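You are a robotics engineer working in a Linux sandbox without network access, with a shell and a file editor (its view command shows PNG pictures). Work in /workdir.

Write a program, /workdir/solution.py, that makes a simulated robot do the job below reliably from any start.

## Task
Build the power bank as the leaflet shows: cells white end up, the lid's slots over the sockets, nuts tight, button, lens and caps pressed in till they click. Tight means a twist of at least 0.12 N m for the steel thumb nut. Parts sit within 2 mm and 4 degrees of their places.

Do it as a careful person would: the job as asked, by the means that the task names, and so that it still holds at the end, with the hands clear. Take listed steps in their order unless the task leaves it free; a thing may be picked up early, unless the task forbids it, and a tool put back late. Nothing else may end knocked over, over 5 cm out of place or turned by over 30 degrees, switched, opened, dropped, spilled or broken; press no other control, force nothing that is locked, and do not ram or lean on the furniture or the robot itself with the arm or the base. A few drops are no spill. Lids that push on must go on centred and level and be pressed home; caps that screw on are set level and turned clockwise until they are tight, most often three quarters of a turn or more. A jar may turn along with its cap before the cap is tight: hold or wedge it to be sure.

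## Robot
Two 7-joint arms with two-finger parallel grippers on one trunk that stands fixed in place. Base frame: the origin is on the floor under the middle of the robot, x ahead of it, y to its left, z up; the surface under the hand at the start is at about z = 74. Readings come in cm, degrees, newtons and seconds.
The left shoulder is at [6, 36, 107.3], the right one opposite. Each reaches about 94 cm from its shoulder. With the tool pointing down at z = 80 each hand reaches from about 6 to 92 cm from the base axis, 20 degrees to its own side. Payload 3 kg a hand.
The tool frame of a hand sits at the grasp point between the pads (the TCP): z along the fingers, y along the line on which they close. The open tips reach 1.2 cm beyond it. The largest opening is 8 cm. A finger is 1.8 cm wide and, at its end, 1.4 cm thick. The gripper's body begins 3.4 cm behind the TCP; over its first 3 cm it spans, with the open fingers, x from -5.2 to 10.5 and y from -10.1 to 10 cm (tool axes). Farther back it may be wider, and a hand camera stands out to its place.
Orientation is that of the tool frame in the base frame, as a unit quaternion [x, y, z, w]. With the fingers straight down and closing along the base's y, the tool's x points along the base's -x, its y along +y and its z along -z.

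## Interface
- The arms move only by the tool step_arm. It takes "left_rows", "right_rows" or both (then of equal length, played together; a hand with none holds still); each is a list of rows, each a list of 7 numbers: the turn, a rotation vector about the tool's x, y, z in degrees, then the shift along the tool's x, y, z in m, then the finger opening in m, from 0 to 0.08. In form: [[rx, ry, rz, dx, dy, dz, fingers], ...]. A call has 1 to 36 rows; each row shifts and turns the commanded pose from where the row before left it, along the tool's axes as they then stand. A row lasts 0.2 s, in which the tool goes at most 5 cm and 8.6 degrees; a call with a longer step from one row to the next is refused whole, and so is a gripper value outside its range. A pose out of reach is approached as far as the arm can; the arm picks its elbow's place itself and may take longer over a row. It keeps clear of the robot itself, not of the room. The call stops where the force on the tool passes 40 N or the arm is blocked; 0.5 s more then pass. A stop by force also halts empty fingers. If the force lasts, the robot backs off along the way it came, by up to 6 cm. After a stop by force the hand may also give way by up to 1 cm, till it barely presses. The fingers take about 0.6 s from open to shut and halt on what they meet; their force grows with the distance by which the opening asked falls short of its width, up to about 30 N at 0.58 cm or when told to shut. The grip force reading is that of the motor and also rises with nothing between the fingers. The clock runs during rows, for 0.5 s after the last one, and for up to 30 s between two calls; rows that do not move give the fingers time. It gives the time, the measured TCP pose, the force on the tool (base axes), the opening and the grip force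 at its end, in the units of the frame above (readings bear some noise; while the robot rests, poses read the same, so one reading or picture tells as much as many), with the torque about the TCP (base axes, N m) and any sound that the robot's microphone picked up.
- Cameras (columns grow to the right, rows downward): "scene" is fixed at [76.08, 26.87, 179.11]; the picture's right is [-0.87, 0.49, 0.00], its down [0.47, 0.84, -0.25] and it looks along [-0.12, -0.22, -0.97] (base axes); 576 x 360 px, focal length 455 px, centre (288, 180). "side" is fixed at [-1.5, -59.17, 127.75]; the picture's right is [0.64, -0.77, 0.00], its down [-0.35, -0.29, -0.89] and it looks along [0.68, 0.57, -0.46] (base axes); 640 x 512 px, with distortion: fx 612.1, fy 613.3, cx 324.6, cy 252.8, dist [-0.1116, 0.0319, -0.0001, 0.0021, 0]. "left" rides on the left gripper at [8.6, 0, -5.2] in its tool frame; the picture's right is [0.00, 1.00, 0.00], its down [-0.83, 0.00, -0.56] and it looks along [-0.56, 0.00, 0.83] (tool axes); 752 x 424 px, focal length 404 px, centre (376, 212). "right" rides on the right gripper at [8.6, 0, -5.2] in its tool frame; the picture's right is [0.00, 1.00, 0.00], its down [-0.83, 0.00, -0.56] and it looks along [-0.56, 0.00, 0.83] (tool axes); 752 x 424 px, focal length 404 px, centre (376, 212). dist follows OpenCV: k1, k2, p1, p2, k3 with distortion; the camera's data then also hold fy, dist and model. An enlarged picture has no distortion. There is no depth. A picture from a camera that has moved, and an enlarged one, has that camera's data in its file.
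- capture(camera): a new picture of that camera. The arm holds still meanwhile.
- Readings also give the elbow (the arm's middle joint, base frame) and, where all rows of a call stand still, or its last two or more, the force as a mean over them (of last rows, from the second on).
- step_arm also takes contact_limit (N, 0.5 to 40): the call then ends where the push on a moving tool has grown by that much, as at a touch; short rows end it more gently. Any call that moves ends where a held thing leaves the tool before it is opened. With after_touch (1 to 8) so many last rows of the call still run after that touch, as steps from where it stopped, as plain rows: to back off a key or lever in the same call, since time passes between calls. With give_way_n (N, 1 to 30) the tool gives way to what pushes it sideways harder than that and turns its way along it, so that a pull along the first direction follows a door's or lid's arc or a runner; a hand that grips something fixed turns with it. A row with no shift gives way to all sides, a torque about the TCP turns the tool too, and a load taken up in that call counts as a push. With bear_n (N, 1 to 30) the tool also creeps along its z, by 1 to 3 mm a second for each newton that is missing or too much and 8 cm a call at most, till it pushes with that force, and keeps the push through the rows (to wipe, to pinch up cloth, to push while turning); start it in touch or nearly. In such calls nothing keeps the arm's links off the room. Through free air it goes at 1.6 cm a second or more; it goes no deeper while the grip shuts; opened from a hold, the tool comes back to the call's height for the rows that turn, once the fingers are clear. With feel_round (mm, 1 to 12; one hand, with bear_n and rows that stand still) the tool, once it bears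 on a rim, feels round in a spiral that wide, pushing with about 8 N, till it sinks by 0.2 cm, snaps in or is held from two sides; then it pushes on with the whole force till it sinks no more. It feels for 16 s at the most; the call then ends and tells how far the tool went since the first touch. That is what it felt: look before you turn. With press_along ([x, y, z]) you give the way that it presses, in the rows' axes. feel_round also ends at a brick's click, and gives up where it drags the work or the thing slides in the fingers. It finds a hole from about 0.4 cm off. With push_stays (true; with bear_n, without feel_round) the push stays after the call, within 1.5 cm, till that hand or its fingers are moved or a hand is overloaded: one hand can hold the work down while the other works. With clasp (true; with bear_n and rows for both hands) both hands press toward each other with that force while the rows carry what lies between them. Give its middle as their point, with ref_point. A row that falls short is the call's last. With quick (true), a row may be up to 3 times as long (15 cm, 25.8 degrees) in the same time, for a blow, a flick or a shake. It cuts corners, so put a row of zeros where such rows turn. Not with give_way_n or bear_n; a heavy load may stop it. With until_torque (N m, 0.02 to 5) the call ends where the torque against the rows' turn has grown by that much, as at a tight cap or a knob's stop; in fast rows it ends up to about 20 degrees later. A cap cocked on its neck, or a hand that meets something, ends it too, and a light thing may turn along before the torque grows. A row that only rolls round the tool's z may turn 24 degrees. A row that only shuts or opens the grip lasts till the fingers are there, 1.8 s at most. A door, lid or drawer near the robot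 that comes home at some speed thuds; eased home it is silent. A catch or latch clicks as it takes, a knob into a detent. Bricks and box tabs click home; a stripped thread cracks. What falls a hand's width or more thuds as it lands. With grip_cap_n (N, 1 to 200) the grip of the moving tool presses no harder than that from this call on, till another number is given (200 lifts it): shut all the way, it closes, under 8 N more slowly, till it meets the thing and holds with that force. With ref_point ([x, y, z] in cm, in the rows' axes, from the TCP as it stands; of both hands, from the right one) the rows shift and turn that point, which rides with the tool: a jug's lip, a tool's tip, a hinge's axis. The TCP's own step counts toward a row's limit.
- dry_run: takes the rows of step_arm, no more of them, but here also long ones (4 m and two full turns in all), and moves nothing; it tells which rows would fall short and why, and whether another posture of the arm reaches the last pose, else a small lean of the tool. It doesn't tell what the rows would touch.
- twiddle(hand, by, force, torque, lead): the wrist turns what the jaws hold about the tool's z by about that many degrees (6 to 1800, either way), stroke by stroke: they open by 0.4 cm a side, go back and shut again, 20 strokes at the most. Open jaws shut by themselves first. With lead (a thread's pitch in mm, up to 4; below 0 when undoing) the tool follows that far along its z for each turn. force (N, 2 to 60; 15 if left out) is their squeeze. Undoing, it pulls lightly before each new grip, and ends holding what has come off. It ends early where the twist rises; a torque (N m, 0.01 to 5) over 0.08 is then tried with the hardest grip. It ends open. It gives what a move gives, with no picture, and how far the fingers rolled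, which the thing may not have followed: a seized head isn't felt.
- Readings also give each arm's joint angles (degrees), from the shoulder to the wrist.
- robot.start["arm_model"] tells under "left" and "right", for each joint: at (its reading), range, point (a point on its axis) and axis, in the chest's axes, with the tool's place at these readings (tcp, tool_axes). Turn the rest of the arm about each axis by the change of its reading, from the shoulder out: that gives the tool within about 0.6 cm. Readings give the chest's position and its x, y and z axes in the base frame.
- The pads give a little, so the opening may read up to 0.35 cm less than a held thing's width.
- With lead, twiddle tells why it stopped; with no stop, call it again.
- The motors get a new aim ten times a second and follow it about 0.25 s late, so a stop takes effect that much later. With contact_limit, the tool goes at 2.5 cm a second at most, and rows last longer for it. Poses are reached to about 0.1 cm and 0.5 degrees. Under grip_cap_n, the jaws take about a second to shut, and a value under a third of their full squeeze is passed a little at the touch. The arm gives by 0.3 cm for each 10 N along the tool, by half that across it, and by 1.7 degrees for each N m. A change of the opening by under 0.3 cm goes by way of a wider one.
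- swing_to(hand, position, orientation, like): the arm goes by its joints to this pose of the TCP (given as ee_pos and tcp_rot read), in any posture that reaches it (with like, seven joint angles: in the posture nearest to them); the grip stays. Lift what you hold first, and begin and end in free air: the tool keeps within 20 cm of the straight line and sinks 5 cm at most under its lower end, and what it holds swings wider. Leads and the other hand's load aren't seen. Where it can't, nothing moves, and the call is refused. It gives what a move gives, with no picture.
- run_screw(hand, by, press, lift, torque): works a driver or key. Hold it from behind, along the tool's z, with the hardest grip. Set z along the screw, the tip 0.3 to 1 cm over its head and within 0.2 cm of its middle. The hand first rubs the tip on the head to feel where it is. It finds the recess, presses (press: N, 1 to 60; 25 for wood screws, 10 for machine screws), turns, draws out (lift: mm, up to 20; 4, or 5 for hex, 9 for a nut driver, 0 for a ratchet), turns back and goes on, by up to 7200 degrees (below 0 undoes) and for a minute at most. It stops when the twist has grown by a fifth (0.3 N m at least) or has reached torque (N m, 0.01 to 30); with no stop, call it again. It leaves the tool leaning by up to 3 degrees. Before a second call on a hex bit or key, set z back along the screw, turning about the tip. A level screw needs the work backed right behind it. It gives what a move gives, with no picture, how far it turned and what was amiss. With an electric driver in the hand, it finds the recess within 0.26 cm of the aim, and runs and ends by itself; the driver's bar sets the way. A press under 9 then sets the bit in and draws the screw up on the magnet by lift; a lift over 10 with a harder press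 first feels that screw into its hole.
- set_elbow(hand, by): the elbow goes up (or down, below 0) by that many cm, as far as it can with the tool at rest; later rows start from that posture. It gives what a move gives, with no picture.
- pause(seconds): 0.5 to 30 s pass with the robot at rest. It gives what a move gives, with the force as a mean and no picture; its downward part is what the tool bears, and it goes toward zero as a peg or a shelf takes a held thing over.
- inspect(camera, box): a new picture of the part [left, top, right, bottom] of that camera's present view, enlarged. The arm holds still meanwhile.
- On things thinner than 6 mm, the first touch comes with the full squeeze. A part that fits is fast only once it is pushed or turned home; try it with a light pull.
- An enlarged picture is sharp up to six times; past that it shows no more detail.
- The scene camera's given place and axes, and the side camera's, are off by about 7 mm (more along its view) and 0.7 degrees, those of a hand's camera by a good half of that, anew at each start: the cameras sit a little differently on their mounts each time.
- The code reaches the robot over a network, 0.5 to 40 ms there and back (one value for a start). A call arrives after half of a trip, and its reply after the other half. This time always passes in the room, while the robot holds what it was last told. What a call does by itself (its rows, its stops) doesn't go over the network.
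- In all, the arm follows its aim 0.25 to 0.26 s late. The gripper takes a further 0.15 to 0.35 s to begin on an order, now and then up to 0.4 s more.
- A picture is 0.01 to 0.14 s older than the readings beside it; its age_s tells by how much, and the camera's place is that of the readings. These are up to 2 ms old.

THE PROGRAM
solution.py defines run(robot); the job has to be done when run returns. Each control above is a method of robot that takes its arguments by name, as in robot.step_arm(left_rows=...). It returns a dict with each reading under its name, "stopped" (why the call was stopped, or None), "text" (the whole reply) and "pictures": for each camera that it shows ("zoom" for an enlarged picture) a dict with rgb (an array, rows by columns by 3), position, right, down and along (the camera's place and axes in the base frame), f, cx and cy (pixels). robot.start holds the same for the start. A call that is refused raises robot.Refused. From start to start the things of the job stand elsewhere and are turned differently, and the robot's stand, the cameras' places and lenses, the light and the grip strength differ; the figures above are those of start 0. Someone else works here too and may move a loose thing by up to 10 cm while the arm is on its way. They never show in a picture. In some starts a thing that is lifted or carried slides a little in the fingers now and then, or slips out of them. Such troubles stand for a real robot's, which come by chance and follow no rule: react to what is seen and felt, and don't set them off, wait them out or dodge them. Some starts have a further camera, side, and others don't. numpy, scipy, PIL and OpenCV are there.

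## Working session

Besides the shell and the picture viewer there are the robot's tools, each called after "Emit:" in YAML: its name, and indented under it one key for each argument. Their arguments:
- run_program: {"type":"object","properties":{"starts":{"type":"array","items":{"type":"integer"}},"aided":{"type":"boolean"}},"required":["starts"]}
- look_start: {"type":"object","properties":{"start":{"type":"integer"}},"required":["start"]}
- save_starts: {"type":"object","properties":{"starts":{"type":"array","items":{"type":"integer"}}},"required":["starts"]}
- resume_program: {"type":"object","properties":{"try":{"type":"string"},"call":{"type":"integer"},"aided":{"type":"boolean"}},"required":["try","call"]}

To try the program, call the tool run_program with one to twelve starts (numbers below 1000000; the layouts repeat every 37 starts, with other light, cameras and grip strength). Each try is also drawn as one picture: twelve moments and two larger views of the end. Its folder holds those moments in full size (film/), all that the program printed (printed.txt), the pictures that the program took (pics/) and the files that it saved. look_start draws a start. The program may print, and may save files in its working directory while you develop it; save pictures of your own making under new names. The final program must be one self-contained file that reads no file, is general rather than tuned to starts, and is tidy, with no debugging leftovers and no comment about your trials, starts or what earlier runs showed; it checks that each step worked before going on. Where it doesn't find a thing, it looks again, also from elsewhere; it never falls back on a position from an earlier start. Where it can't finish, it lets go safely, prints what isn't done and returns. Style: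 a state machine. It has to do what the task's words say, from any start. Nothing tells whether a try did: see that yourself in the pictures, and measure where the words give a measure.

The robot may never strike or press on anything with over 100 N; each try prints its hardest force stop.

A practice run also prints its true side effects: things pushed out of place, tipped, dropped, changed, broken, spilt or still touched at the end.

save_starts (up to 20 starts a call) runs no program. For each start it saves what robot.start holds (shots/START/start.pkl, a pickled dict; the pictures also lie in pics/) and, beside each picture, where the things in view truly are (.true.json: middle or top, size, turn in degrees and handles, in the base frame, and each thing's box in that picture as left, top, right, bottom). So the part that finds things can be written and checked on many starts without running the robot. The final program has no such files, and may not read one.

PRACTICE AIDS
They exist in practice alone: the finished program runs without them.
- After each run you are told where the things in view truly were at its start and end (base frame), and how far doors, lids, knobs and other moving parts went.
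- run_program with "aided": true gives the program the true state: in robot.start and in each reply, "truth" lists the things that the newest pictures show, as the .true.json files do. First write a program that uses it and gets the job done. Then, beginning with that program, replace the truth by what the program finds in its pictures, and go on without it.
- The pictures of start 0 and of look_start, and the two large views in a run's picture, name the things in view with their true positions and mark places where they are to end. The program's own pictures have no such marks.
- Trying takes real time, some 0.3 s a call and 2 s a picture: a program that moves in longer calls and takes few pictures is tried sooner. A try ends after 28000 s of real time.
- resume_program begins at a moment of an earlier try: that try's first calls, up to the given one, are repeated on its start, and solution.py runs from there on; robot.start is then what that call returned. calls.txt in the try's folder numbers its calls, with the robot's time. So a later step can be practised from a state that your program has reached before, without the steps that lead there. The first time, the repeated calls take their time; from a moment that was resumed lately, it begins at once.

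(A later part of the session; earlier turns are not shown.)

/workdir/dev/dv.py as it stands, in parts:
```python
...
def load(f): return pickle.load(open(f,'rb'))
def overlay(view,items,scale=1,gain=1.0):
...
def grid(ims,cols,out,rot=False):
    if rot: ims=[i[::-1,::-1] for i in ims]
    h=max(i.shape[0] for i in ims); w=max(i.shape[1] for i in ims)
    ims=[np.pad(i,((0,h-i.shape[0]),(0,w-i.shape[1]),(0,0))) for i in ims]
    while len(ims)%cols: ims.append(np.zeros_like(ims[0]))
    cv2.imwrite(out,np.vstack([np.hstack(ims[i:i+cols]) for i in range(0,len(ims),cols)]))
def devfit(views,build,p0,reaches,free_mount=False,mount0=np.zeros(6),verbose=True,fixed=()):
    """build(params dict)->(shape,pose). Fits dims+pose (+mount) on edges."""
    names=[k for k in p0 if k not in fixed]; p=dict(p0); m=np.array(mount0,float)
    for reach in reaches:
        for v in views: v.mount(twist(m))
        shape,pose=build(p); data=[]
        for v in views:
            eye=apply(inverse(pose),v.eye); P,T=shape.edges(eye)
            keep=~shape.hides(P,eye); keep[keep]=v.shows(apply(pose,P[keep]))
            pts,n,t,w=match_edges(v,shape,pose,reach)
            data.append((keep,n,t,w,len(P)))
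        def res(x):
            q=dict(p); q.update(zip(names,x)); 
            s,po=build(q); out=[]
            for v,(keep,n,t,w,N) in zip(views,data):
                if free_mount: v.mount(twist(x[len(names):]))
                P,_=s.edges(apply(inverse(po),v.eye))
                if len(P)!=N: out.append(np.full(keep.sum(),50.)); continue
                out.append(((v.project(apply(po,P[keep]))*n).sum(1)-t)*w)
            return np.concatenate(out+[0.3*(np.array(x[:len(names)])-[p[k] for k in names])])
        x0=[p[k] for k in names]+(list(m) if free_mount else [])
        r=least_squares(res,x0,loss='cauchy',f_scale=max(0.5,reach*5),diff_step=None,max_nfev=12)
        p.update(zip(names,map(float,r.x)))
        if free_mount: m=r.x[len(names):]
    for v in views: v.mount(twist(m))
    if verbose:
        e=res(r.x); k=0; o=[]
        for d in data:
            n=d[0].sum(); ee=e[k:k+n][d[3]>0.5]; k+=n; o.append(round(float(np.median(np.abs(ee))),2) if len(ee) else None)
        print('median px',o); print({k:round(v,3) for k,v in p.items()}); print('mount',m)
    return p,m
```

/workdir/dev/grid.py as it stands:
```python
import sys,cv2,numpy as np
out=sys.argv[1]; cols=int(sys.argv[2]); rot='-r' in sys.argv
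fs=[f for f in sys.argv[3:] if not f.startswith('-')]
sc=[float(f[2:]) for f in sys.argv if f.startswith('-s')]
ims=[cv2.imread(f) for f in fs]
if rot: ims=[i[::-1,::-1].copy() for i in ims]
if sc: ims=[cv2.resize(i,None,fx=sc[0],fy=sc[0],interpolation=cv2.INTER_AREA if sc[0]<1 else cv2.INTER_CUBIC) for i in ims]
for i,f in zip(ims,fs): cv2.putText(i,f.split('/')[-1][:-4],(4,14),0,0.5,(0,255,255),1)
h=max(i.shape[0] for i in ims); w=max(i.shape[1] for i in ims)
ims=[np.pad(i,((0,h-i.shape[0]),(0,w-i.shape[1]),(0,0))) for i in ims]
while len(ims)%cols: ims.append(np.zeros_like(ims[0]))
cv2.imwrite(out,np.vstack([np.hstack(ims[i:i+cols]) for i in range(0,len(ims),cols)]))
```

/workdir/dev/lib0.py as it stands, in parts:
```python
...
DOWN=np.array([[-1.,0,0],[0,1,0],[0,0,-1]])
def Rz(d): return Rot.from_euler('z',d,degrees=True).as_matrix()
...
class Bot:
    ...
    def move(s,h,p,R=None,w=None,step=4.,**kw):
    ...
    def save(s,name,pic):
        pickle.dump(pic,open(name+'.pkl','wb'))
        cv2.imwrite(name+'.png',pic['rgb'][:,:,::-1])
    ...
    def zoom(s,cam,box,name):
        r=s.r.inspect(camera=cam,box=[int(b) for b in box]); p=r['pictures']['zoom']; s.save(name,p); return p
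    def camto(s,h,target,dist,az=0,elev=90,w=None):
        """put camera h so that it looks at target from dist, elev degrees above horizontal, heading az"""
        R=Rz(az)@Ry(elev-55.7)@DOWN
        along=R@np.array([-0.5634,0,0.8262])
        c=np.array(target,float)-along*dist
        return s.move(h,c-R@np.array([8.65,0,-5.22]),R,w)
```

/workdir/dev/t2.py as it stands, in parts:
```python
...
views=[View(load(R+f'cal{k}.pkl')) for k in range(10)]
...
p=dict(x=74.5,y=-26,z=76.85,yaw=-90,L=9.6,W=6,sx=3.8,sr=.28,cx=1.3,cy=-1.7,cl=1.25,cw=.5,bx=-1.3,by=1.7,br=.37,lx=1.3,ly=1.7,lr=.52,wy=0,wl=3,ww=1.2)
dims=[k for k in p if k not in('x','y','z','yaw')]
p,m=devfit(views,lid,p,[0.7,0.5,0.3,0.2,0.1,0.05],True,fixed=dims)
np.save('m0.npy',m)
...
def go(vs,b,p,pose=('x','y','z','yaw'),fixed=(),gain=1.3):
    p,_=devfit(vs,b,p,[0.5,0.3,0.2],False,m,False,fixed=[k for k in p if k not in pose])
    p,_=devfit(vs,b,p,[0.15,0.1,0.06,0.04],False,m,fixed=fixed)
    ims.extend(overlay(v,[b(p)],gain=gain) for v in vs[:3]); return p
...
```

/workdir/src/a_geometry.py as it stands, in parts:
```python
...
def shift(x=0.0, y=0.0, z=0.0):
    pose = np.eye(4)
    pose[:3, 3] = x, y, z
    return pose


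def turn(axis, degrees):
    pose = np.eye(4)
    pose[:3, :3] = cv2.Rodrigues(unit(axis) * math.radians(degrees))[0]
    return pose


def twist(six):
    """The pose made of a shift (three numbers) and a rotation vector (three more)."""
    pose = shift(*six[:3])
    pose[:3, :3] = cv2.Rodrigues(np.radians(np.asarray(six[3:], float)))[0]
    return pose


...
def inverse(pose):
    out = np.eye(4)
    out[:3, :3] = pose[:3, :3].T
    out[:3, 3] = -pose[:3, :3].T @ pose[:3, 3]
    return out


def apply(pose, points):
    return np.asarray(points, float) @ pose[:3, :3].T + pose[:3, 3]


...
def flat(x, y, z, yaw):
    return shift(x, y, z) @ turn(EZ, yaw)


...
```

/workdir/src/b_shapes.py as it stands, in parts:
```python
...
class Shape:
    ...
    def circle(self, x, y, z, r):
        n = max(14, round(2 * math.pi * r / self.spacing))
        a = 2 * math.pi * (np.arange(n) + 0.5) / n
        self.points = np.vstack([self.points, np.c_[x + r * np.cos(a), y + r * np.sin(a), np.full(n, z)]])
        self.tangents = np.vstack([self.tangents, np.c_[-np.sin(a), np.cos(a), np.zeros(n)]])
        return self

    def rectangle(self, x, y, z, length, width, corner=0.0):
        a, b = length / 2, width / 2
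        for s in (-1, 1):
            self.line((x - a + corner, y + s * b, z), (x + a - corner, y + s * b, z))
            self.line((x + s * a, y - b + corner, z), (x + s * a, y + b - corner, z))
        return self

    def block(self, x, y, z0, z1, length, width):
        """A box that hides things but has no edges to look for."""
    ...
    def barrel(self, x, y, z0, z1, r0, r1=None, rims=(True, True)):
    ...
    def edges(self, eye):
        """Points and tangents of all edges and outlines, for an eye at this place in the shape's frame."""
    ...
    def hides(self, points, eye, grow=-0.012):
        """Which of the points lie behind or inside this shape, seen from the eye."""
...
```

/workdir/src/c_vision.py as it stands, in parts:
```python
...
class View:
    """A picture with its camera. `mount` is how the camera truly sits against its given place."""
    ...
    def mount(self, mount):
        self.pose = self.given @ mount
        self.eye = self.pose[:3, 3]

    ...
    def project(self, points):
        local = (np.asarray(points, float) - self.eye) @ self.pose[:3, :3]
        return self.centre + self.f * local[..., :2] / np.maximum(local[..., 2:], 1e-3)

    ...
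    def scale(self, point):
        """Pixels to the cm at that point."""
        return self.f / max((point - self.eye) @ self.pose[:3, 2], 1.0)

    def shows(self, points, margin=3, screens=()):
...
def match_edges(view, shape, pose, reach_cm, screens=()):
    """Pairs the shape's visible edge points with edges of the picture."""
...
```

View /workdir/v/a.png

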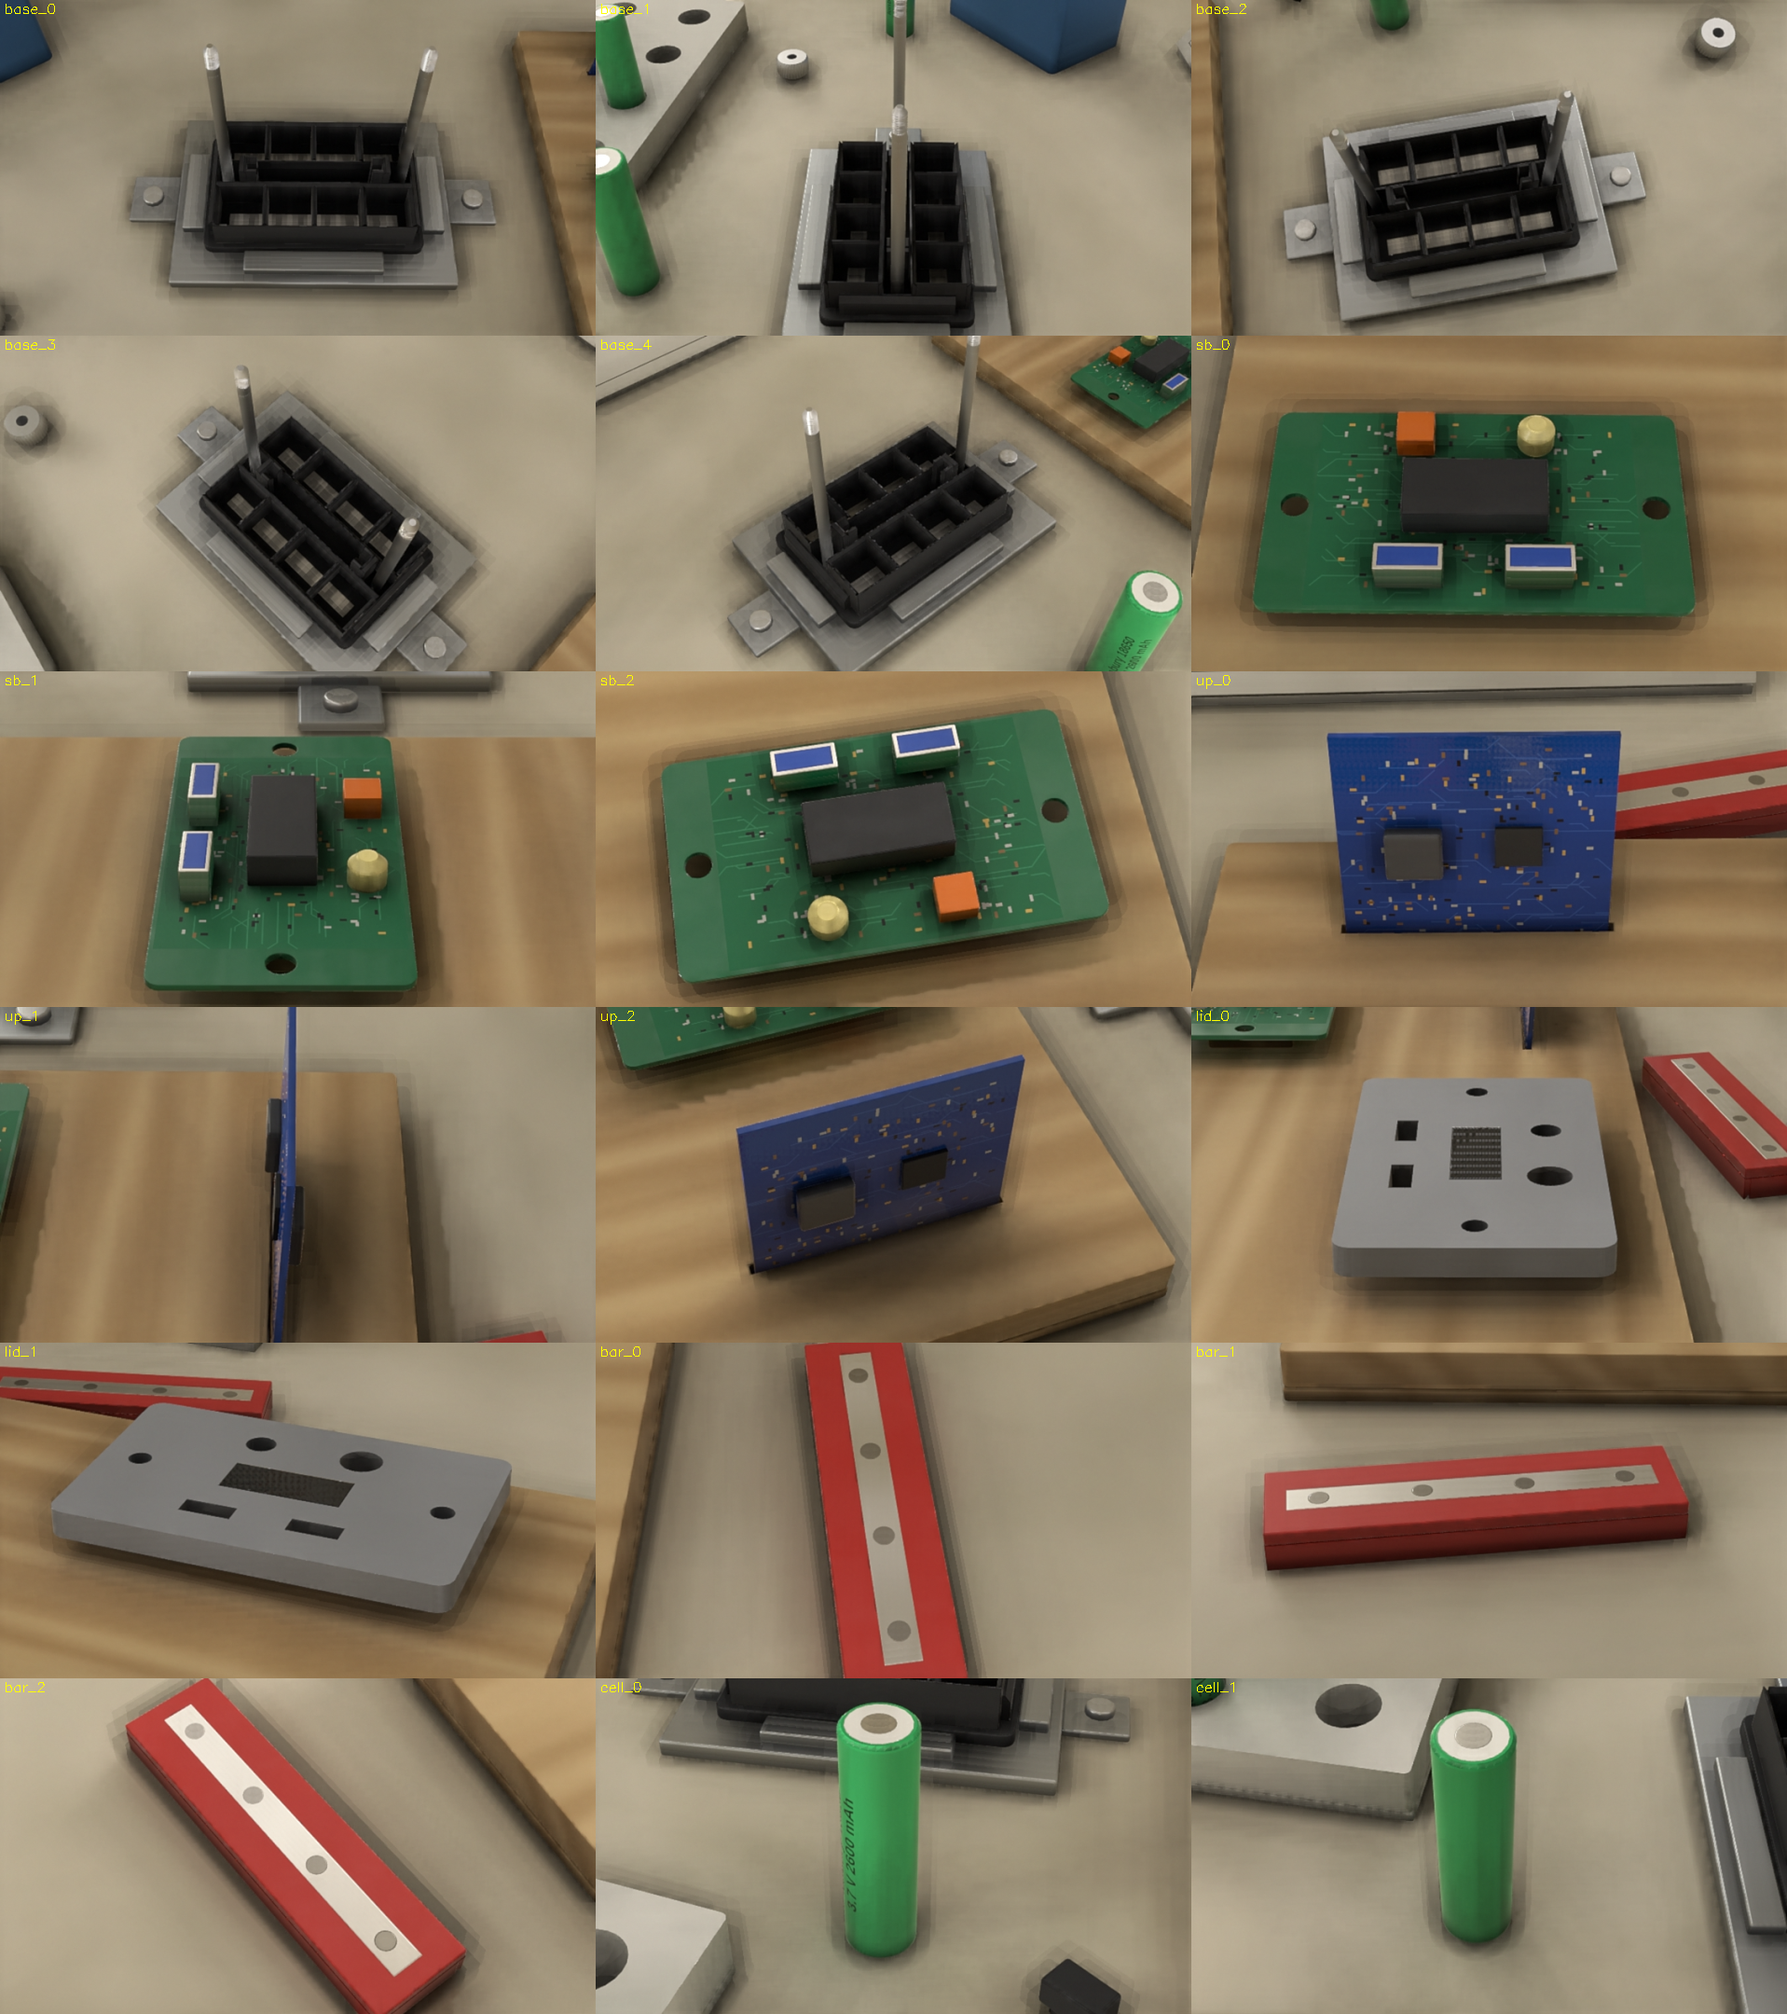

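```bash
cd /workdir/dev; python3 - <<'E'
s=open('dv.py').read()
i=s.index('def devfit')
s=s[:i]+'''def devfit(views,build,p0,reaches,free_mount=False,mount0=np.zeros(6),verbose=True,fixed=()):
    """build(params dict)->(shape,pose). Fits dims+pose (+mount) on edges."""
    names=[k for k in p0 if k not in fixed]; p=dict(p0); m=np.array(mount0,float); nv=len(views)
    off=np.zeros((nv,3))
    for reach in reaches:
        for v,o in zip(views,off): v.mount(twist(m)@shift(*o))
        shape,pose=build(p); data=[]
        for v in views:
            eye=apply(inverse(pose),v.eye); P,T=shape.edges(eye)
            keep=~shape.hides(P,eye); keep[keep]=v.shows(apply(pose,P[keep]))
            pts,n,t,w=match_edges(v,shape,pose,reach)
            data.append((keep,n,t,w,len(P)))
        def res(x):
            q=dict(p); q.update(zip(names,x)); 
            s,po=build(q); out=[]; mm=x[len(names):len(names)+6]; oo=x[len(names)+6:].reshape(-1,3)
            for v,o,(keep,n,t,w,N) in zip(views,oo,data):
                v.mount(twist(mm)@shift(*o))
                P,_=s.edges(apply(inverse(po),v.eye))
                if len(P)!=N: return None
                out.append(((v.project(apply(po,P[keep]))*n).sum(1)-t))
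            return np.concatenate(out)
        x=np.r_[[p[k] for k in names],m,off.ravel()]; r0=res(x); J=[]
        for i in range(len(x)):
            d=np.zeros(len(x)); d[i]=1e-4; r=res(x+d)
            if r is None: d=-d; r=res(x+d)
            J.append((r-r0)/d[i])
        J=np.array(J).T; W=np.concatenate([d[3] for d in data]); dx=np.zeros(len(x))
        sc=max(0.6,reach*views[0].scale(pose[:3,3])*0.2)
        pri=np.r_[np.full(len(names),1/0.15**2),np.full(6,1 if free_mount else 1e12),np.full(3*nv,1/0.01**2)]
        for k,nm in enumerate(names):
            if nm in('yaw','x','y','z','tx','ty'): pri[k]=1
        pm=np.r_[np.zeros(len(names)+6),-off.ravel()]
        for it in range(10):
            e=r0+J@dx; w=W/(1+(e/sc)**2)**2/(sc*2)**2*4
            dx=np.linalg.solve(J.T@(J*w[:,None])+np.diag(pri),-J.T@(w*r0)+pri*pm)
        x=x+dx; p.update(zip(names,map(float,x))); m=x[len(names):len(names)+6]; off=x[len(names)+6:].reshape(-1,3)
    for v,o in zip(views,off): v.mount(twist(m)@shift(*o))
    if verbose:
        k=0; o=[]
        for d in data:
            n=d[0].sum(); ee=e[k:k+n][d[3]>0.5]; k+=n; o.append(round(float(np.median(np.abs(ee))),2) if len(ee) else None)
        print('median px',o,'off',np.abs(off).max().round(3)); print({k:round(v,3) for k,v in p.items()})
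        if free_mount: print('mount',m)
    return p,m
'''
open('dv.py','w').write(s)
s=open('t2.py').read()
s=s.replace("[0.5,0.3,0.2],False","[0.7,0.5,0.5,0.3,0.3,0.2,0.2],False").replace("[0.15,0.1,0.06,0.04]","[0.12,0.1,0.08,0.06,0.04,0.04]").replace("0.2,0.1,0.05]","0.2,0.1,0.05,0.05]")
open('t2.py','w').write(s)
E
python3 t2.py
```

```text
median px [0.12, 0.1, 0.13, 0.11, 0.09, 0.14, 0.15, 0.08, 0.12, 0.09] off 0.029
{'x': 74.477, 'y': -25.937, 'z': 76.907, 'yaw': -89.747, 'L': 9.6, 'W': 6, 'sx': 3.8, 'sr': 0.28, 'cx': 1.3, 'cy': -1.7, 'cl': 1.25, 'cw': 0.5, 'bx': -1.3, 'by': 1.7, 'br': 0.37, 'lx': 1.3, 'ly': 1.7, 'lr': 0.52, 'wy': 0, 'wl': 3, 'ww': 1.2}
mount [-0.395 -0.038  0.18   0.174  0.309 -0.471]
btn
median px [0.19, 0.56, 0.33, 0.32] off 0.039
{'x': 54.203, 'y': -13.967, 'z0': 0.112, 'h': 0.825, 'R': 0.646, 'r': 0.347, 'h2': 1.26, 'H': 1.427, 'r2': 0.229}
lens
median px [0.16, 0.18, 0.22, 0.25] off 0.043
{'x': 50.3, 'y': -8.319, 'z0': 0.276, 'h': 0.977, 'R': 0.796, 'r': 0.497, 'h2': 1.42, 'H': 1.575, 'r2': 0.377}
cap
median px [0.16, 0.51, 0.14, 0.08] off 0.03
{'x': 45.238, 'y': -18.692, 'yaw': 38.51, 'h': 0.681, 'H': 1.358, 'L': 1.577, 'W': 0.992, 'l': 1.102, 'w': 0.401}
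nut
median px [0.13, 0.16, 0.15, 0.54] off 0.03
{'x': 39.16, 'y': -23.0, 'z0': 0.43, 'h': 1.189, 'H': 1.312, 'R': 0.913, 'r': 0.819, 'hole': 0.286, 'foot': 0.59}
```

```bash
cd /workdir/dev; cat > t3.py <<'E'
from dv import *
R='/workdir/runs/007_start0/'; Q='/workdir/runs/009_start0/'; P='/workdir/runs/005_start0/'
m=np.load('m0.npy')
def V(n,k): return [View(load(Q+f'{n}_{i}.pkl')) for i in range(k)]
vs=V('base',5)+[View(load(P+f'base_{a}z.pkl')) for a in 'abc']
def fx(p):
    s=Shape(0.2713)
    s.box(0,0,0,p['ph'],p['PL'],p['PW'],foot=False)
    for a in(-1,1):
        s.box(a*(p['PL']/2+p['el']/2),0,0,p['eh'],p['el'],p['ew'],foot=False); s.barrel(a*p['bx'],0,p['eh'],p['bh'],p['br'],rims=(False,True))
        s.barrel(a*3.8,0,1,p['sh'],p['sr'],rims=(False,False))
        s.barrel(a*3.8,0,p['sh'],p['st'],p['sr'],p['sr2'],rims=(False,True))
        s.box(0,a*p['ry'],p['f'],p['wh'],p['RL'],p['RW'],foot=False)
    s.box(0,0,p['ph'],p['f'],9.6,6,corner=0.4)
    return s,flat(p['x'],p['y'],74,p['yaw'])
p=dict(x=68.5,y=5,yaw=-90,ph=.4,PL=12.6,PW=9,el=2,ew=2.4,eh=.4,bx=7.3,bh=.6,br=.45,sh=10,st=10.3,sr=.25,sr2=.1,ry=1.55,f=.9,wh=2.2,RL=8.5,RW=2.2)
p,_=devfit(vs,fx,p,[0.8,0.6,0.5,0.3,0.3,0.2,0.2],False,m,False,fixed=[k for k in p if k not in('x','y','yaw')])
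p,_=devfit(vs,fx,p,[.4,.3,.3,.2,.2,.2,.15,.15,0.12,0.1,0.08,0.06,0.04,0.04],False,m)
grid([overlay(v,[fx(p)],gain=1.8) for v in vs[:2]+vs[3:]],2,'/workdir/v/a.png',True)
E
python3 t3.py
```

```text
median px [0.26, 0.36, 0.38, 0.26, 0.28, 0.26, 0.26, 0.29] off 0.031
{'x': 68.978, 'y': 5.054, 'yaw': -89.749, 'ph': 0.558, 'PL': 12.369, 'PW': 8.775, 'el': 2.185, 'ew': 2.361, 'eh': 0.279, 'bx': 7.404, 'bh': 0.562, 'br': 0.459, 'sh': 10.062, 'st': 10.312, 'sr': 0.25, 'sr2': 0.105, 'ry': 1.642, 'f': 0.893, 'wh': 2.641, 'RL': 8.51, 'RW': 2.178}
```

View /workdir/v/a.png

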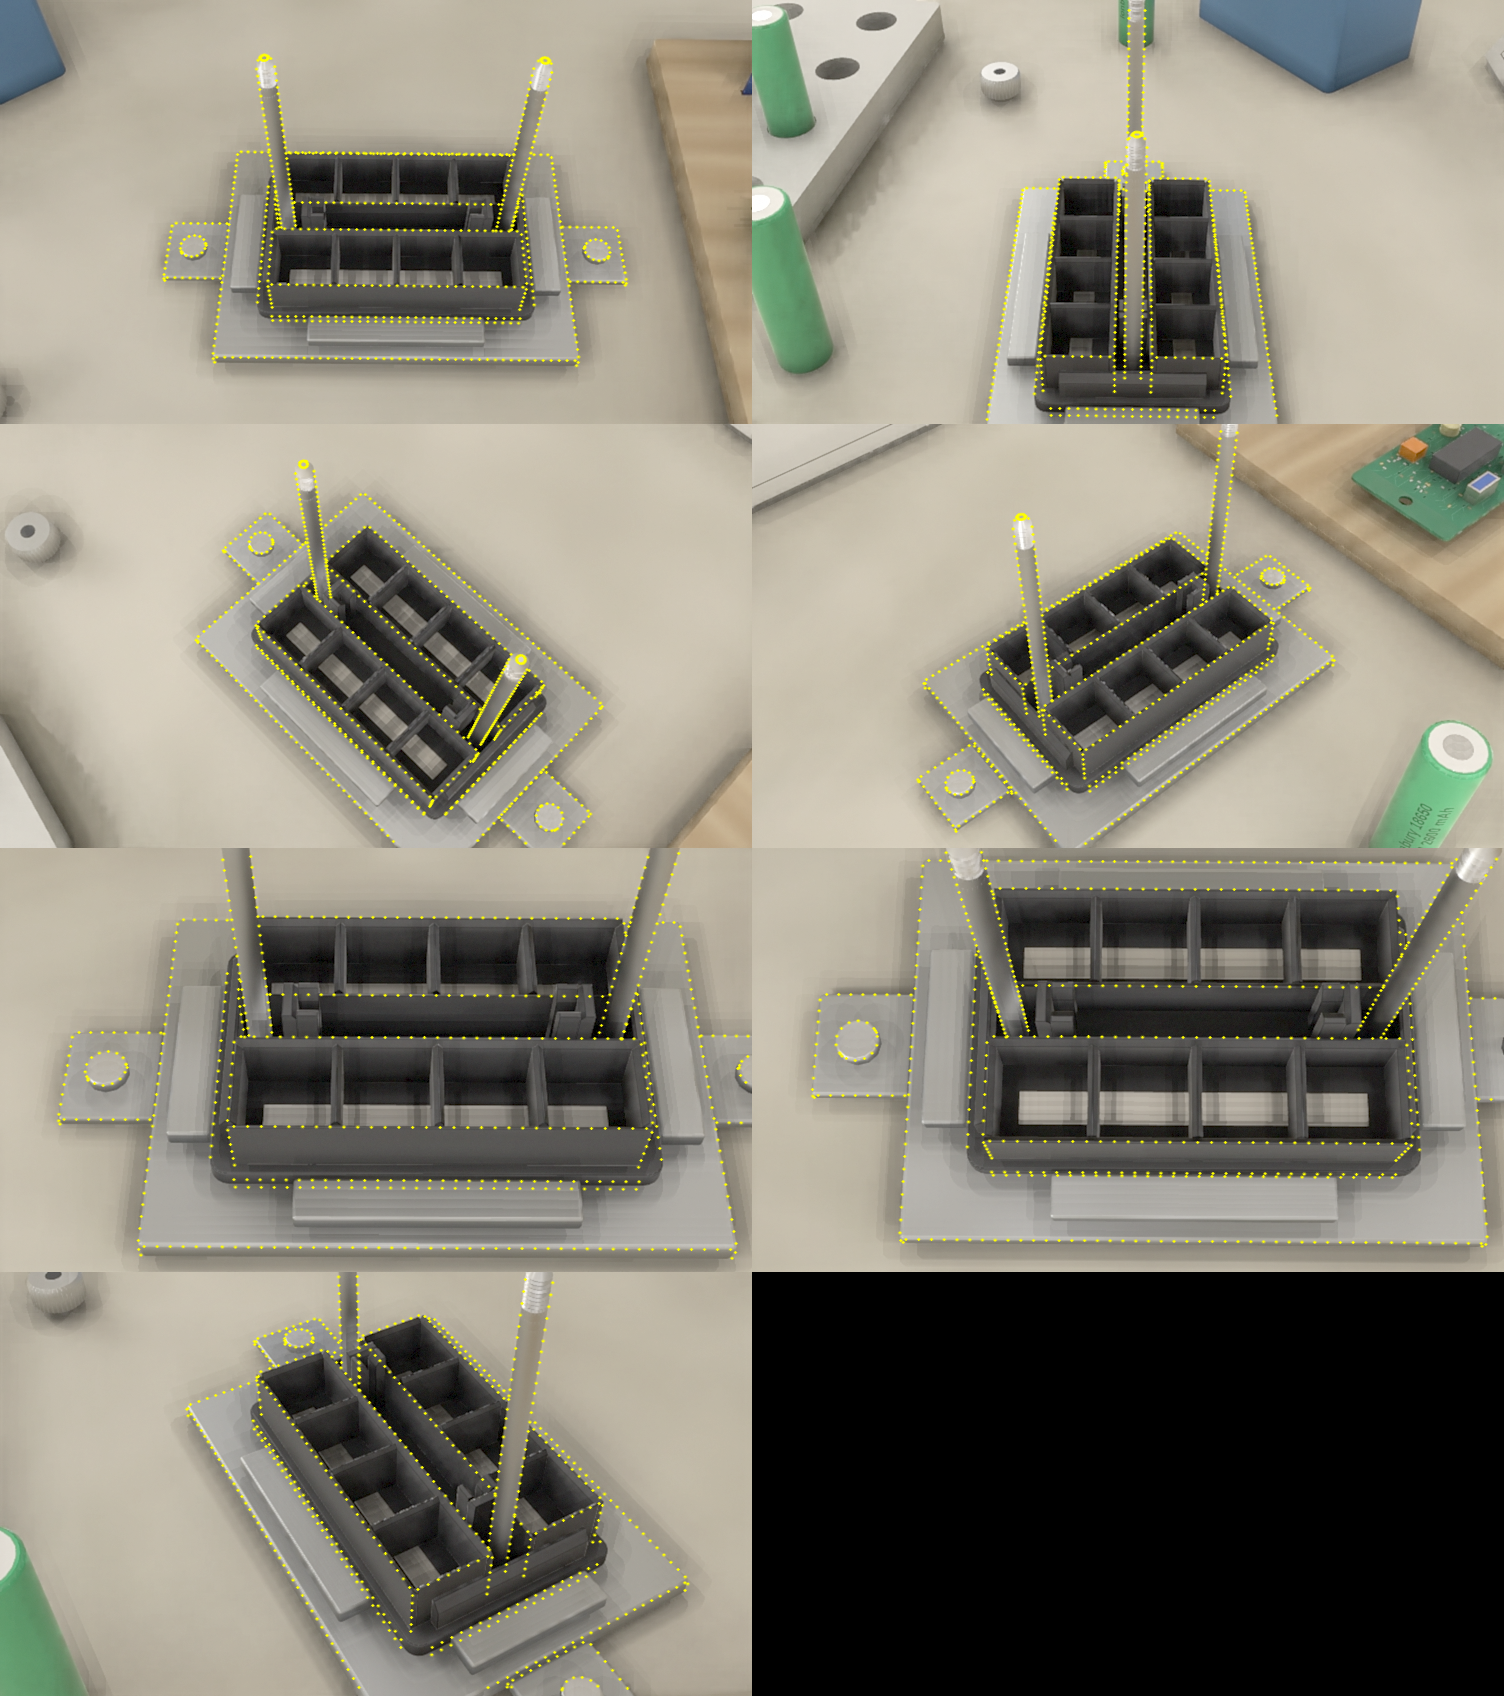

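```bash
cd /workdir/dev; cat > t4.py <<'E'
from dv import *
R='/workdir/runs/007_start0/'; Q='/workdir/runs/009_start0/'; P='/workdir/runs/005_start0/'
def V(n,k): return [View(load(Q+f'{n}_{i}.pkl')) for i in range(k)]
vs=V('base',5)+[View(load(P+f'base_{a}z.pkl')) for a in 'abc']+[View(load(P+f'base_{a}.pkl')) for a in 'abc']+[View(load(P+f'sb_a.pkl'))]
m=np.load('m0.npy')
def fx(p):
    s=Shape(0.2713)
    s.box(0,0,0,p['ph'],p['PL'],p['PW'],foot=False)
    for a in(-1,1):
        s.box(a*(p['PL']/2+p['el']/2),0,0,p['eh'],p['el'],p['ew'],foot=False); s.barrel(a*p['bx'],0,p['eh'],p['bh'],p['br'],rims=(False,True))
        s.barrel(a*3.8,0,1,p['sh'],p['sr'],rims=(False,False))
        s.barrel(a*3.8,0,p['sh'],p['st'],p['sr'],p['sr2'],rims=(False,True))
        s.rectangle(0,a*p['ry'],p['wh'],p['RL'],p['RW'])
        for k in(-1,1): s.block(0,a*p['ry']+k*(p['RW']/2-.05),1,p['wh'],p['RL'],.1); s.block(k*(p['RL']/2-.05),a*p['ry'],1,p['wh'],.1,p['RW'])
        for k in(-1,0,1): s.block(k*2.1,a*p['ry'],1,p['wh'],.1,p['RW'])
        s.rectangle(0,a*p['ry'],p['fz'],p['stl'],p['stw'])
        s.box(a*p['cx'],0,p['ph'],p['ch'],p['cl'],p['cw'],foot=False); s.box(0,a*p['dy'],p['ph'],p['ch'],p['dl'],p['cl'],foot=False)
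    s.rectangle(0,0,p['f'],9.6,6,corner=0.4); s.block(0,0,0.5,p['f'],9.6,6)
    return s,flat(p['x'],p['y'],74,p['yaw'])
p=dict(x=69,y=5.05,yaw=-89.75,ph=.56,PL=12.4,PW=8.8,el=2.2,ew=2.4,eh=.28,bx=7.4,bh=.56,br=.45,sh=10.06,st=10.3,sr=.25,sr2=.1,ry=1.65,f=1.15,wh=2.64,RL=8.5,RW=2.2,fz=1.2,stl=7.9,stw=.8,cx=5.3,ch=.95,cl=.9,cw=4,dy=3.5,dl=6)
p,m=devfit(vs,fx,p,[.2,.2,.2,.15,.15,0.12,0.1,0.08,0.06,0.04,0.04],True,m)
ims=[overlay(v,[fx(p)],gain=1.8) for v in (vs[1],vs[6],vs[7])]
np.save('m0b.npy',m)
def go(vs,b,p,pose=('x','y','z','yaw','tx'),fixed=(),gain=1.3,n=1):
    p,_=devfit(vs,b,p,[0.5,0.3,0.3,0.2,.2],False,m,False,fixed=[k for k in p if k not in pose])
    p,_=devfit(vs,b,p,[0.2,.15,.15,.12,0.1,0.08,0.06,0.04,0.04],False,m,fixed=fixed)
    ims.extend(overlay(v,[b(p)],gain=gain) for v in vs[:n]); return p
def sb(p):
    s=Shape(0.1913)
    s.box(0,0,-p['t'],0,p['L'],p['W'],corner=.35)
    for a in(-1,1): s.circle(a*3.8,0,0,p['hr']); s.box(a*1.3,-1.7,0,p['uh'],p['ul'],p['uw'])
    s.box(0,0,0,p['dh'],p['dl'],p['dw']); s.box(-1.3,1.7,0,p['oh'],p['ol'],p['ol'])
    return s,flat(p['x'],p['y'],p['z'],p['yaw'])
print('sb'); go(V('sb',3)+[View(load(P+'sb_az.pkl'))],sb,dict(x=67.5,y=-12,z=76.4,yaw=-90,t=.16,L=8.8,W=5,hr=.28,uh=.6,ul=1.35,uw=.6,dh=.7,dl=2.9,dw=1.3,oh=.5,ol=.75))
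def up(p):
    s=Shape(0.1913)
    s.box(0,0,-4.9,0,p['L'],p['t'],foot=False)
    return s,flat(p['x'],p['y'],p['z'],p['yaw'])@turn(EX,p['tx'])
print('up'); go(V('up',3)+[View(load(P+'up_az.pkl'))],up,dict(x=76.35,y=-12,z=80.4,yaw=-90,tx=-3,t=.16,L=5.8))
def bar(p):
    s=Shape(0.1913)
    s.box(0,0,0,p['H'],p['L'],p['W']); s.rectangle(0,0,p['H'],p['l'],p['w'])
    for k in range(4): s.circle((k-1.5)*p['p'],0,p['H'],p['r'])
    return s,flat(p['x'],p['y'],74,p['yaw'])
print('bar'); go(V('bar',3)+[View(load(P+'bar_az.pkl'))],bar,dict(x=60.7,y=-37.9,yaw=8,H=.9,L=8.5,W=2.2,l=7.6,w=.7,p=2.1,r=.2))
def cell(p):
    s=Shape(0.1913)
    s.barrel(0,0,p['z0'],p['H']-.1,p['R'],rims=(True,False)); s.circle(0,0,p['H'],p['r']); s.circle(0,0,p['H'],p['r2'])
    return s,flat(p['x'],p['y'],74,0)
print('cell'); go(V('cell',2)+vs[8:11],cell,dict(x=58.2,y=2.9,z0=0.05,H=6.5,R=.92,r=.75,r2=.38),n=2)
grid(ims,2,'/workdir/v/a.png',True)
E
python3 t4.py
```

```text
median px [0.2, 0.28, 0.3, 0.23, 0.21, 0.24, 0.25, 0.23, 0.24, 0.23, 0.26, 0.21] off 0.022
{'x': 68.972, 'y': 5.054, 'yaw': -90.033, 'ph': 0.623, 'PL': 12.374, 'PW': 8.776, 'el': 2.182, 'ew': 2.36, 'eh': 0.348, 'bx': 7.405, 'bh': 0.634, 'br': 0.457, 'sh': 10.147, 'st': 10.384, 'sr': 0.249, 'sr2': 0.101, 'ry': 1.645, 'f': 0.962, 'wh': 2.709, 'RL': 8.41, 'RW': 2.176, 'fz': 1.191, 'stl': 8.201, 'stw': 0.721, 'cx': 5.321, 'ch': 1.098, 'cl': 0.921, 'cw': 3.976, 'dy': 3.531, 'dl': 5.974}
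mount [-0.309  0.01   0.119  0.192  0.131 -0.219]
sb
median px [0.19, 0.33, 0.26, 0.2] off 0.024
{'x': 67.46, 'y': -11.953, 'z': 76.429, 'yaw': -90.054, 't': 0.125, 'L': 8.794, 'W': 4.996, 'hr': 0.285, 'uh': 0.695, 'ul': 1.363, 'uw': 0.532, 'dh': 0.77, 'dl': 3.001, 'dw': 1.385, 'oh': 0.541, 'ol': 0.8}
up
median px [0.17, 0.21, 0.17, 0.14] off 0.026
{'x': 76.304, 'y': -11.943, 'z': 80.482, 'yaw': -89.878, 'tx': -3.325, 't': 0.15, 'L': 5.782}
bar
median px [0.11, 0.18, 0.3, 0.09] off 0.043
{'x': 60.677, 'y': -37.817, 'yaw': 8.218, 'H': 0.9, 'L': 8.498, 'W': 2.212, 'l': 7.645, 'w': 0.718, 'p': 2.107, 'r': 0.214}
cell
median px [0.19, 0.12, 0.16, 0.12, 0.18] off 0.008
{'x': 58.148, 'y': 3.004, 'z0': 0.197, 'H': 6.583, 'R': 0.907, 'r': 0.758, 'r2': 0.393}
```

```bash
cd /workdir; cat > dev/e6.py <<'E'
def zoomat(b,h,t,half,name):
    p,R=b.pose(h); c=p+R@np.array([8.65,0,-5.22])
    al=R@np.array([-0.5634,0,0.8262]); ri=R[:,1]; do=np.cross(al,ri)
    d=np.array(t)-c; z=d@al; u=376+403.7*(d@ri)/z; v=212+403.7*(d@do)/z
    hh=max(35.4,half*403.7/z); hw=hh*752/424
    hh=min(hh,211);hw=min(hw,375);u=np.clip(u,hw,752-hw);v=np.clip(v,hh,424-hh)
    b.zoom(h,[u-hw,v-hh,u+hw,v+hh],name)
    pickle.dump({a:v for a,v in b.last.items() if a!='pictures'},open(name+'_r.pkl','wb'))
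def frame(z,x):
    z=np.array(z,float);z/=np.linalg.norm(z);x=np.array(x,float);x-=z*(x@z);x/=np.linalg.norm(x)
    return np.array([x,np.cross(z,x),z]).T
def run(robot):
    b=Bot(robot); log={}
    b.move('left',[40,40,110]); b.move('right',[66,-20,95],DOWN)
    def st(rows,tag,**k):
        b.last=robot.step_arm(right_rows=rows,**k)
        p,R=b.pose('right')
        log.setdefault(tag,[]).append([*p,*Rot.from_matrix(R@DOWN.T).as_rotvec(degrees=True),b.last['time_s']])
    Z=[0,0,0,0,0,0,.08]
    for i in range(16): st([[0,0,0,0,0,0.002*(-1)**i,.08],Z],'z2mm')
    for i in range(16): st([[0,0,0,0,0,0.002*(-1)**i,.08]]*5+[Z],'z5x2mm')
    for i in range(16): st([[0,0,0,0,0,0.01*(-1)**i,.08],Z],'z1cm_contact',contact_limit=5)
    for i in range(12): st([[0,0,0,0,0,0.01*(-1)**i,.08],Z],'z1cm_give',give_way_n=3)
    for i in range(8):
        st([Z,Z],'bear',bear_n=3); st([[0,0,0,0,0,-0.04,.08],[0,0,0,0,0,-0.04,.08],Z],'bearback')
        print(b.last['right_ee_pos'])
        if b.last['right_ee_pos'][2]>103: st([[0,0,0,0,0,0.04,.08]]*2,'x')
    pickle.dump(log,open('log.pkl','wb'))
    t=np.array([69,5,77.5]); k=0
    for h,sg in(('right',1),('left',-1)):
        for az,el,d,dy,dx in [(0,56,26,0,0),(0,56,27,11,0),(0,56,27,-11,0),(0,56,27,0,7),(0,35,32,0,0),(0,72,26,0,0),(90,56,26,0,0),(90,40,30,8,0),(90,78,26,-8,0),(160,60,26,0,0),(175,80,26,5,0),(45,56,22,0,0),(-45,56,27,0,0),(-65,70,27,0,0)]:
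            az*=sg; dy*=sg
            b.camto(h,t+Rz(az)@np.array([dx,dy,0]),d,az,el,w=8)
            b.last=robot.pause(seconds=0.6)
            zoomat(b,h,t,7,f'c{h}{k%14}'); k+=1
        b.move(h,[45,-sg*30,105],DOWN)
        for w in(8,4,0.5):
            b.move(h,b.pose(h)[0],w=w); b.last=robot.pause(seconds=1)
            for j,box in enumerate([[70,300,290,424],[462,300,682,424]] if w==8 else [[200,226,552,424]] if w==4 else [[266,300,486,424]]):
                b.zoom(h,box,f'f{h}{w}_{j}')
                pickle.dump({a:v for a,v in b.last.items() if a!='pictures'},open(f'f{h}{w}_{j}_r.pkl','wb'))
    b.move('left',[50,8,104],frame([0,-1,0],[-1,0,0]),w=3)
    for k,(z,x) in enumerate([([0,1,0],[-1,0,0]),([0,1,0],[0,0,1]),([0,.6,-.8],[0,-1,0]),([.6,.8,0],[-1,0,0])]):
        R=frame(z,x); al=R@np.array([-0.5634,0,0.8262]); c=np.array([50,8,104])-al*(19 if k<2 else 24)
        b.move('right',c-R@np.array([8.65,0,-5.22]),R,w=8); b.last=robot.pause(seconds=0.6)
        zoomat(b,'right',[50,9,104],3,f'pad{k}')
E
cat dev/lib0.py dev/e6.py | sed "s/^        print('move'.*/        if s.last['stopped'] or np.abs(p1-p).max()>0.5: print('move',h,p,p1,s.last['stopped'])/" > solution.py
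```

```text
(no output)
```

Emit:
run_program:
  starts: [0]
  aided: true

```text
start 0: the program ran to its end; ended at 227 s after 204 calls; force stops 0; side effects: none; picture: runs/010_start0/film.png
truly, at the start (base frame, cm): lithium cell middle [56.5, 39.7, 77.2], turned 61.0 degrees; lithium cell middle [51.1, 18.5, 77.6], turned -53.0 degrees; lithium cell middle [50.4, 14.1, 77.6], turned -6.0 degrees; lithium cell middle [49.6, 9.8, 77.6], turned 41.0 degrees; lithium cell middle [69.9, 34.7, 77.2], turned 99.0 degrees; lithium cell middle [69.1, 23.9, 77.2], turned -16.0 degrees; lithium cell middle [55.1, 13.3, 77.6], turned -178.0 degrees; lithium cell middle [58.2, 2.9, 77.2], turned -129.0 degrees; upright charging board middle [76.2, -12.0, 77.4], turned -90.0 degrees; contact bar middle [60.7, -37.9, 74.4], turned 8.0 degrees; contact bar middle [81.7, -18.2, 74.4], turned 103.0 degrees; socket board middle [67.5, -12.0, 76.7], turned -90.0 degrees; aluminium sleeve middle [77.5, 24.6, 77.9], turned -53.0 degrees; power bank lid middle [74.5, -26.0, 76.5], turned -90.0 degrees; steel thumb nut middle [62.9, 18.7, 74.6], turned 131.0 degrees; steel thumb nut middle [39.2, -23.0, 74.6], turned -148.0 degrees
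truly, at the end (base frame, cm): lithium cell middle [56.5, 39.7, 77.2], turned 61.0 degrees; lithium cell middle [51.1, 18.5, 77.6], turned -53.0 degrees; lithium cell middle [50.4, 14.1, 77.6], turned -6.0 degrees; lithium cell middle [49.6, 9.8, 77.6], turned 41.0 degrees; lithium cell middle [69.9, 34.7, 77.2], turned 99.0 degrees; lithium cell middle [69.1, 23.9, 77.2], turned -16.0 degrees; lithium cell middle [55.1, 13.3, 77.6], turned -178.0 degrees; lithium cell middle [58.2, 2.9, 77.2], turned -129.0 degrees; upright charging board middle [76.2, -12.0, 77.4], turned -90.0 degrees; contact bar middle [60.7, -37.9, 74.4], turned 8.0 degrees; contact bar middle [81.7, -18.2, 74.4], turned 103.0 degrees; socket board middle [67.5, -12.0, 76.7], turned -90.0 degrees; aluminium sleeve middle [77.5, 24.6, 77.9], turned -53.0 degrees; power bank lid middle [74.5, -26.0, 76.5], turned -90.0 degrees; steel thumb nut middle [62.9, 18.7, 74.6], turned 131.0 degrees; steel thumb nut middle [39.2, -23.0, 74.6], turned -148.0 degrees
[65.99, -20.13, 102.84]
[65.86, -20.1, 110.64]
[65.79, -20.2, 110.58]
[65.7, -20.03, 110.37]
[65.67, -20.13, 109.89]
[65.4, -20.07, 109.67]
[65.69, -20.15, 109.3]
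[65.64, -20.12, 109.05]
move right [77.          5.62063453 94.8211501 ] [73.44  2.38 94.6 ] None
move left [77.          4.37936547 94.8211501 ] [76.29  4.73 94.73] None
move right [ 50.       -4.66256 112.76408] [ 49.97  -4.07 111.29] None
move right [ 37.33744  -0.76408 104.     ] [ 48.25  -3.73 110.02] None
```

```bash
cd /workdir; R=$(ls -d runs/* | tail -1); echo $R; python3 - <<E
import pickle,numpy as np
np.set_printoptions(precision=2,suppress=True,linewidth=200)
for k,v in pickle.load(open('$R/log.pkl','rb')).items():
    v=np.array(v); print(k); print(v[:,:3].T); print(' rot sd',v[:,3:6].std(0),'dt',np.diff(v[:,6]).mean() if len(v)>1 else 0)
E
python3 dev/grid.py v/a.png 2 $R/pad?.png $R/fright8_0.png $R/fright8_1.png $R/fright4_0.png $R/fright0.5_0.png
```

```text
runs/010_start0
z2mm
[[ 65.94  65.94  65.93  65.97  66.03  65.99  65.99  65.97  66.01  65.98  65.98  65.98  65.98  65.97  65.96  65.98]
 [-20.04 -20.03 -20.05 -20.02 -19.92 -20.03 -20.02 -20.   -20.02 -20.02 -20.02 -20.04 -20.04 -20.01 -20.03 -20.03]
 [ 95.05  95.13  94.91  95.1   94.91  95.    94.78  95.06  94.84  95.02  94.79  94.91  94.83  94.98  94.78  94.97]]
 rot sd [0. 0. 0.] dt 0.9199999999999999
z5x2mm
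[[ 65.97  65.85  65.92  65.93  65.92  66.02  65.94  65.97  65.95  65.97  65.98  66.    65.95  65.93  66.06  65.99]
 [-20.02 -19.98 -20.03 -20.02 -20.02 -20.08 -20.03 -19.95 -20.03 -20.04 -20.04 -20.1  -19.99 -20.02 -19.99 -20.09]
 [ 94.03  94.9   93.97  94.96  93.97  95.04  94.    95.05  94.03  95.02  94.    94.99  94.04  95.05  94.02  94.99]]
 rot sd [0. 0. 0.] dt 1.7199999999999998
z1cm_contact
[[ 65.91  65.97  65.95  65.96  65.94  66.09  66.01  66.    65.89  65.87  65.98  65.96  65.98  66.05  65.97  65.93]
 [-20.02 -19.96 -19.99 -19.99 -19.99 -19.98 -20.01 -20.   -19.94 -19.95 -20.   -19.98 -20.02 -20.06 -20.02 -20.02]
 [ 94.02  94.99  94.04  95.    93.98  94.94  93.84  94.86  93.89  94.89  93.9   94.97  94.    95.    93.95  95.01]]
 rot sd [0. 0. 0.] dt 1.1199999999999999
z1cm_give
[[ 65.96  65.94  65.95  65.95  65.92  66.01  65.95  65.96  65.94  65.96  65.95  65.93]
 [-20.01 -20.01 -20.03 -20.02 -20.02 -20.08 -20.04 -20.06 -20.03 -20.04 -20.05 -20.07]
 [ 93.97  95.03  94.    94.93  93.95  94.94  93.92  94.98  93.98  94.95  93.99  94.99]]
 rot sd [0. 0. 0.] dt 0.9272727272727276
bear
[[ 65.93  65.99  65.82  65.74  65.69  65.5   65.53  65.57]
 [-20.09 -20.12 -20.16 -20.2  -20.15 -20.1  -20.11 -20.15]
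 [ 94.76 102.58 102.45 102.35 101.95 101.68 101.32 101.05]]
 rot sd [0. 0. 0.] dt 2.8285714285714283
bearback
[[ 65.99  65.86  65.79  65.7   65.67  65.4   65.69  65.64]
 [-20.13 -20.1  -20.2  -20.03 -20.13 -20.07 -20.15 -20.12]
 [102.84 110.64 110.58 110.37 109.89 109.67 109.3  109.05]]
 rot sd [0.   0.05 0.  ] dt 2.8285714285714283
x
[[ 65.81  65.75  65.71  65.46  65.51  65.58  65.46]
 [-20.17 -20.16 -20.14 -20.13 -20.09 -20.09 -19.93]
 [102.74 102.61 102.21 101.96 101.65 101.37 101.24]]
 rot sd [0. 0. 0.] dt 2.9666666666666663
```

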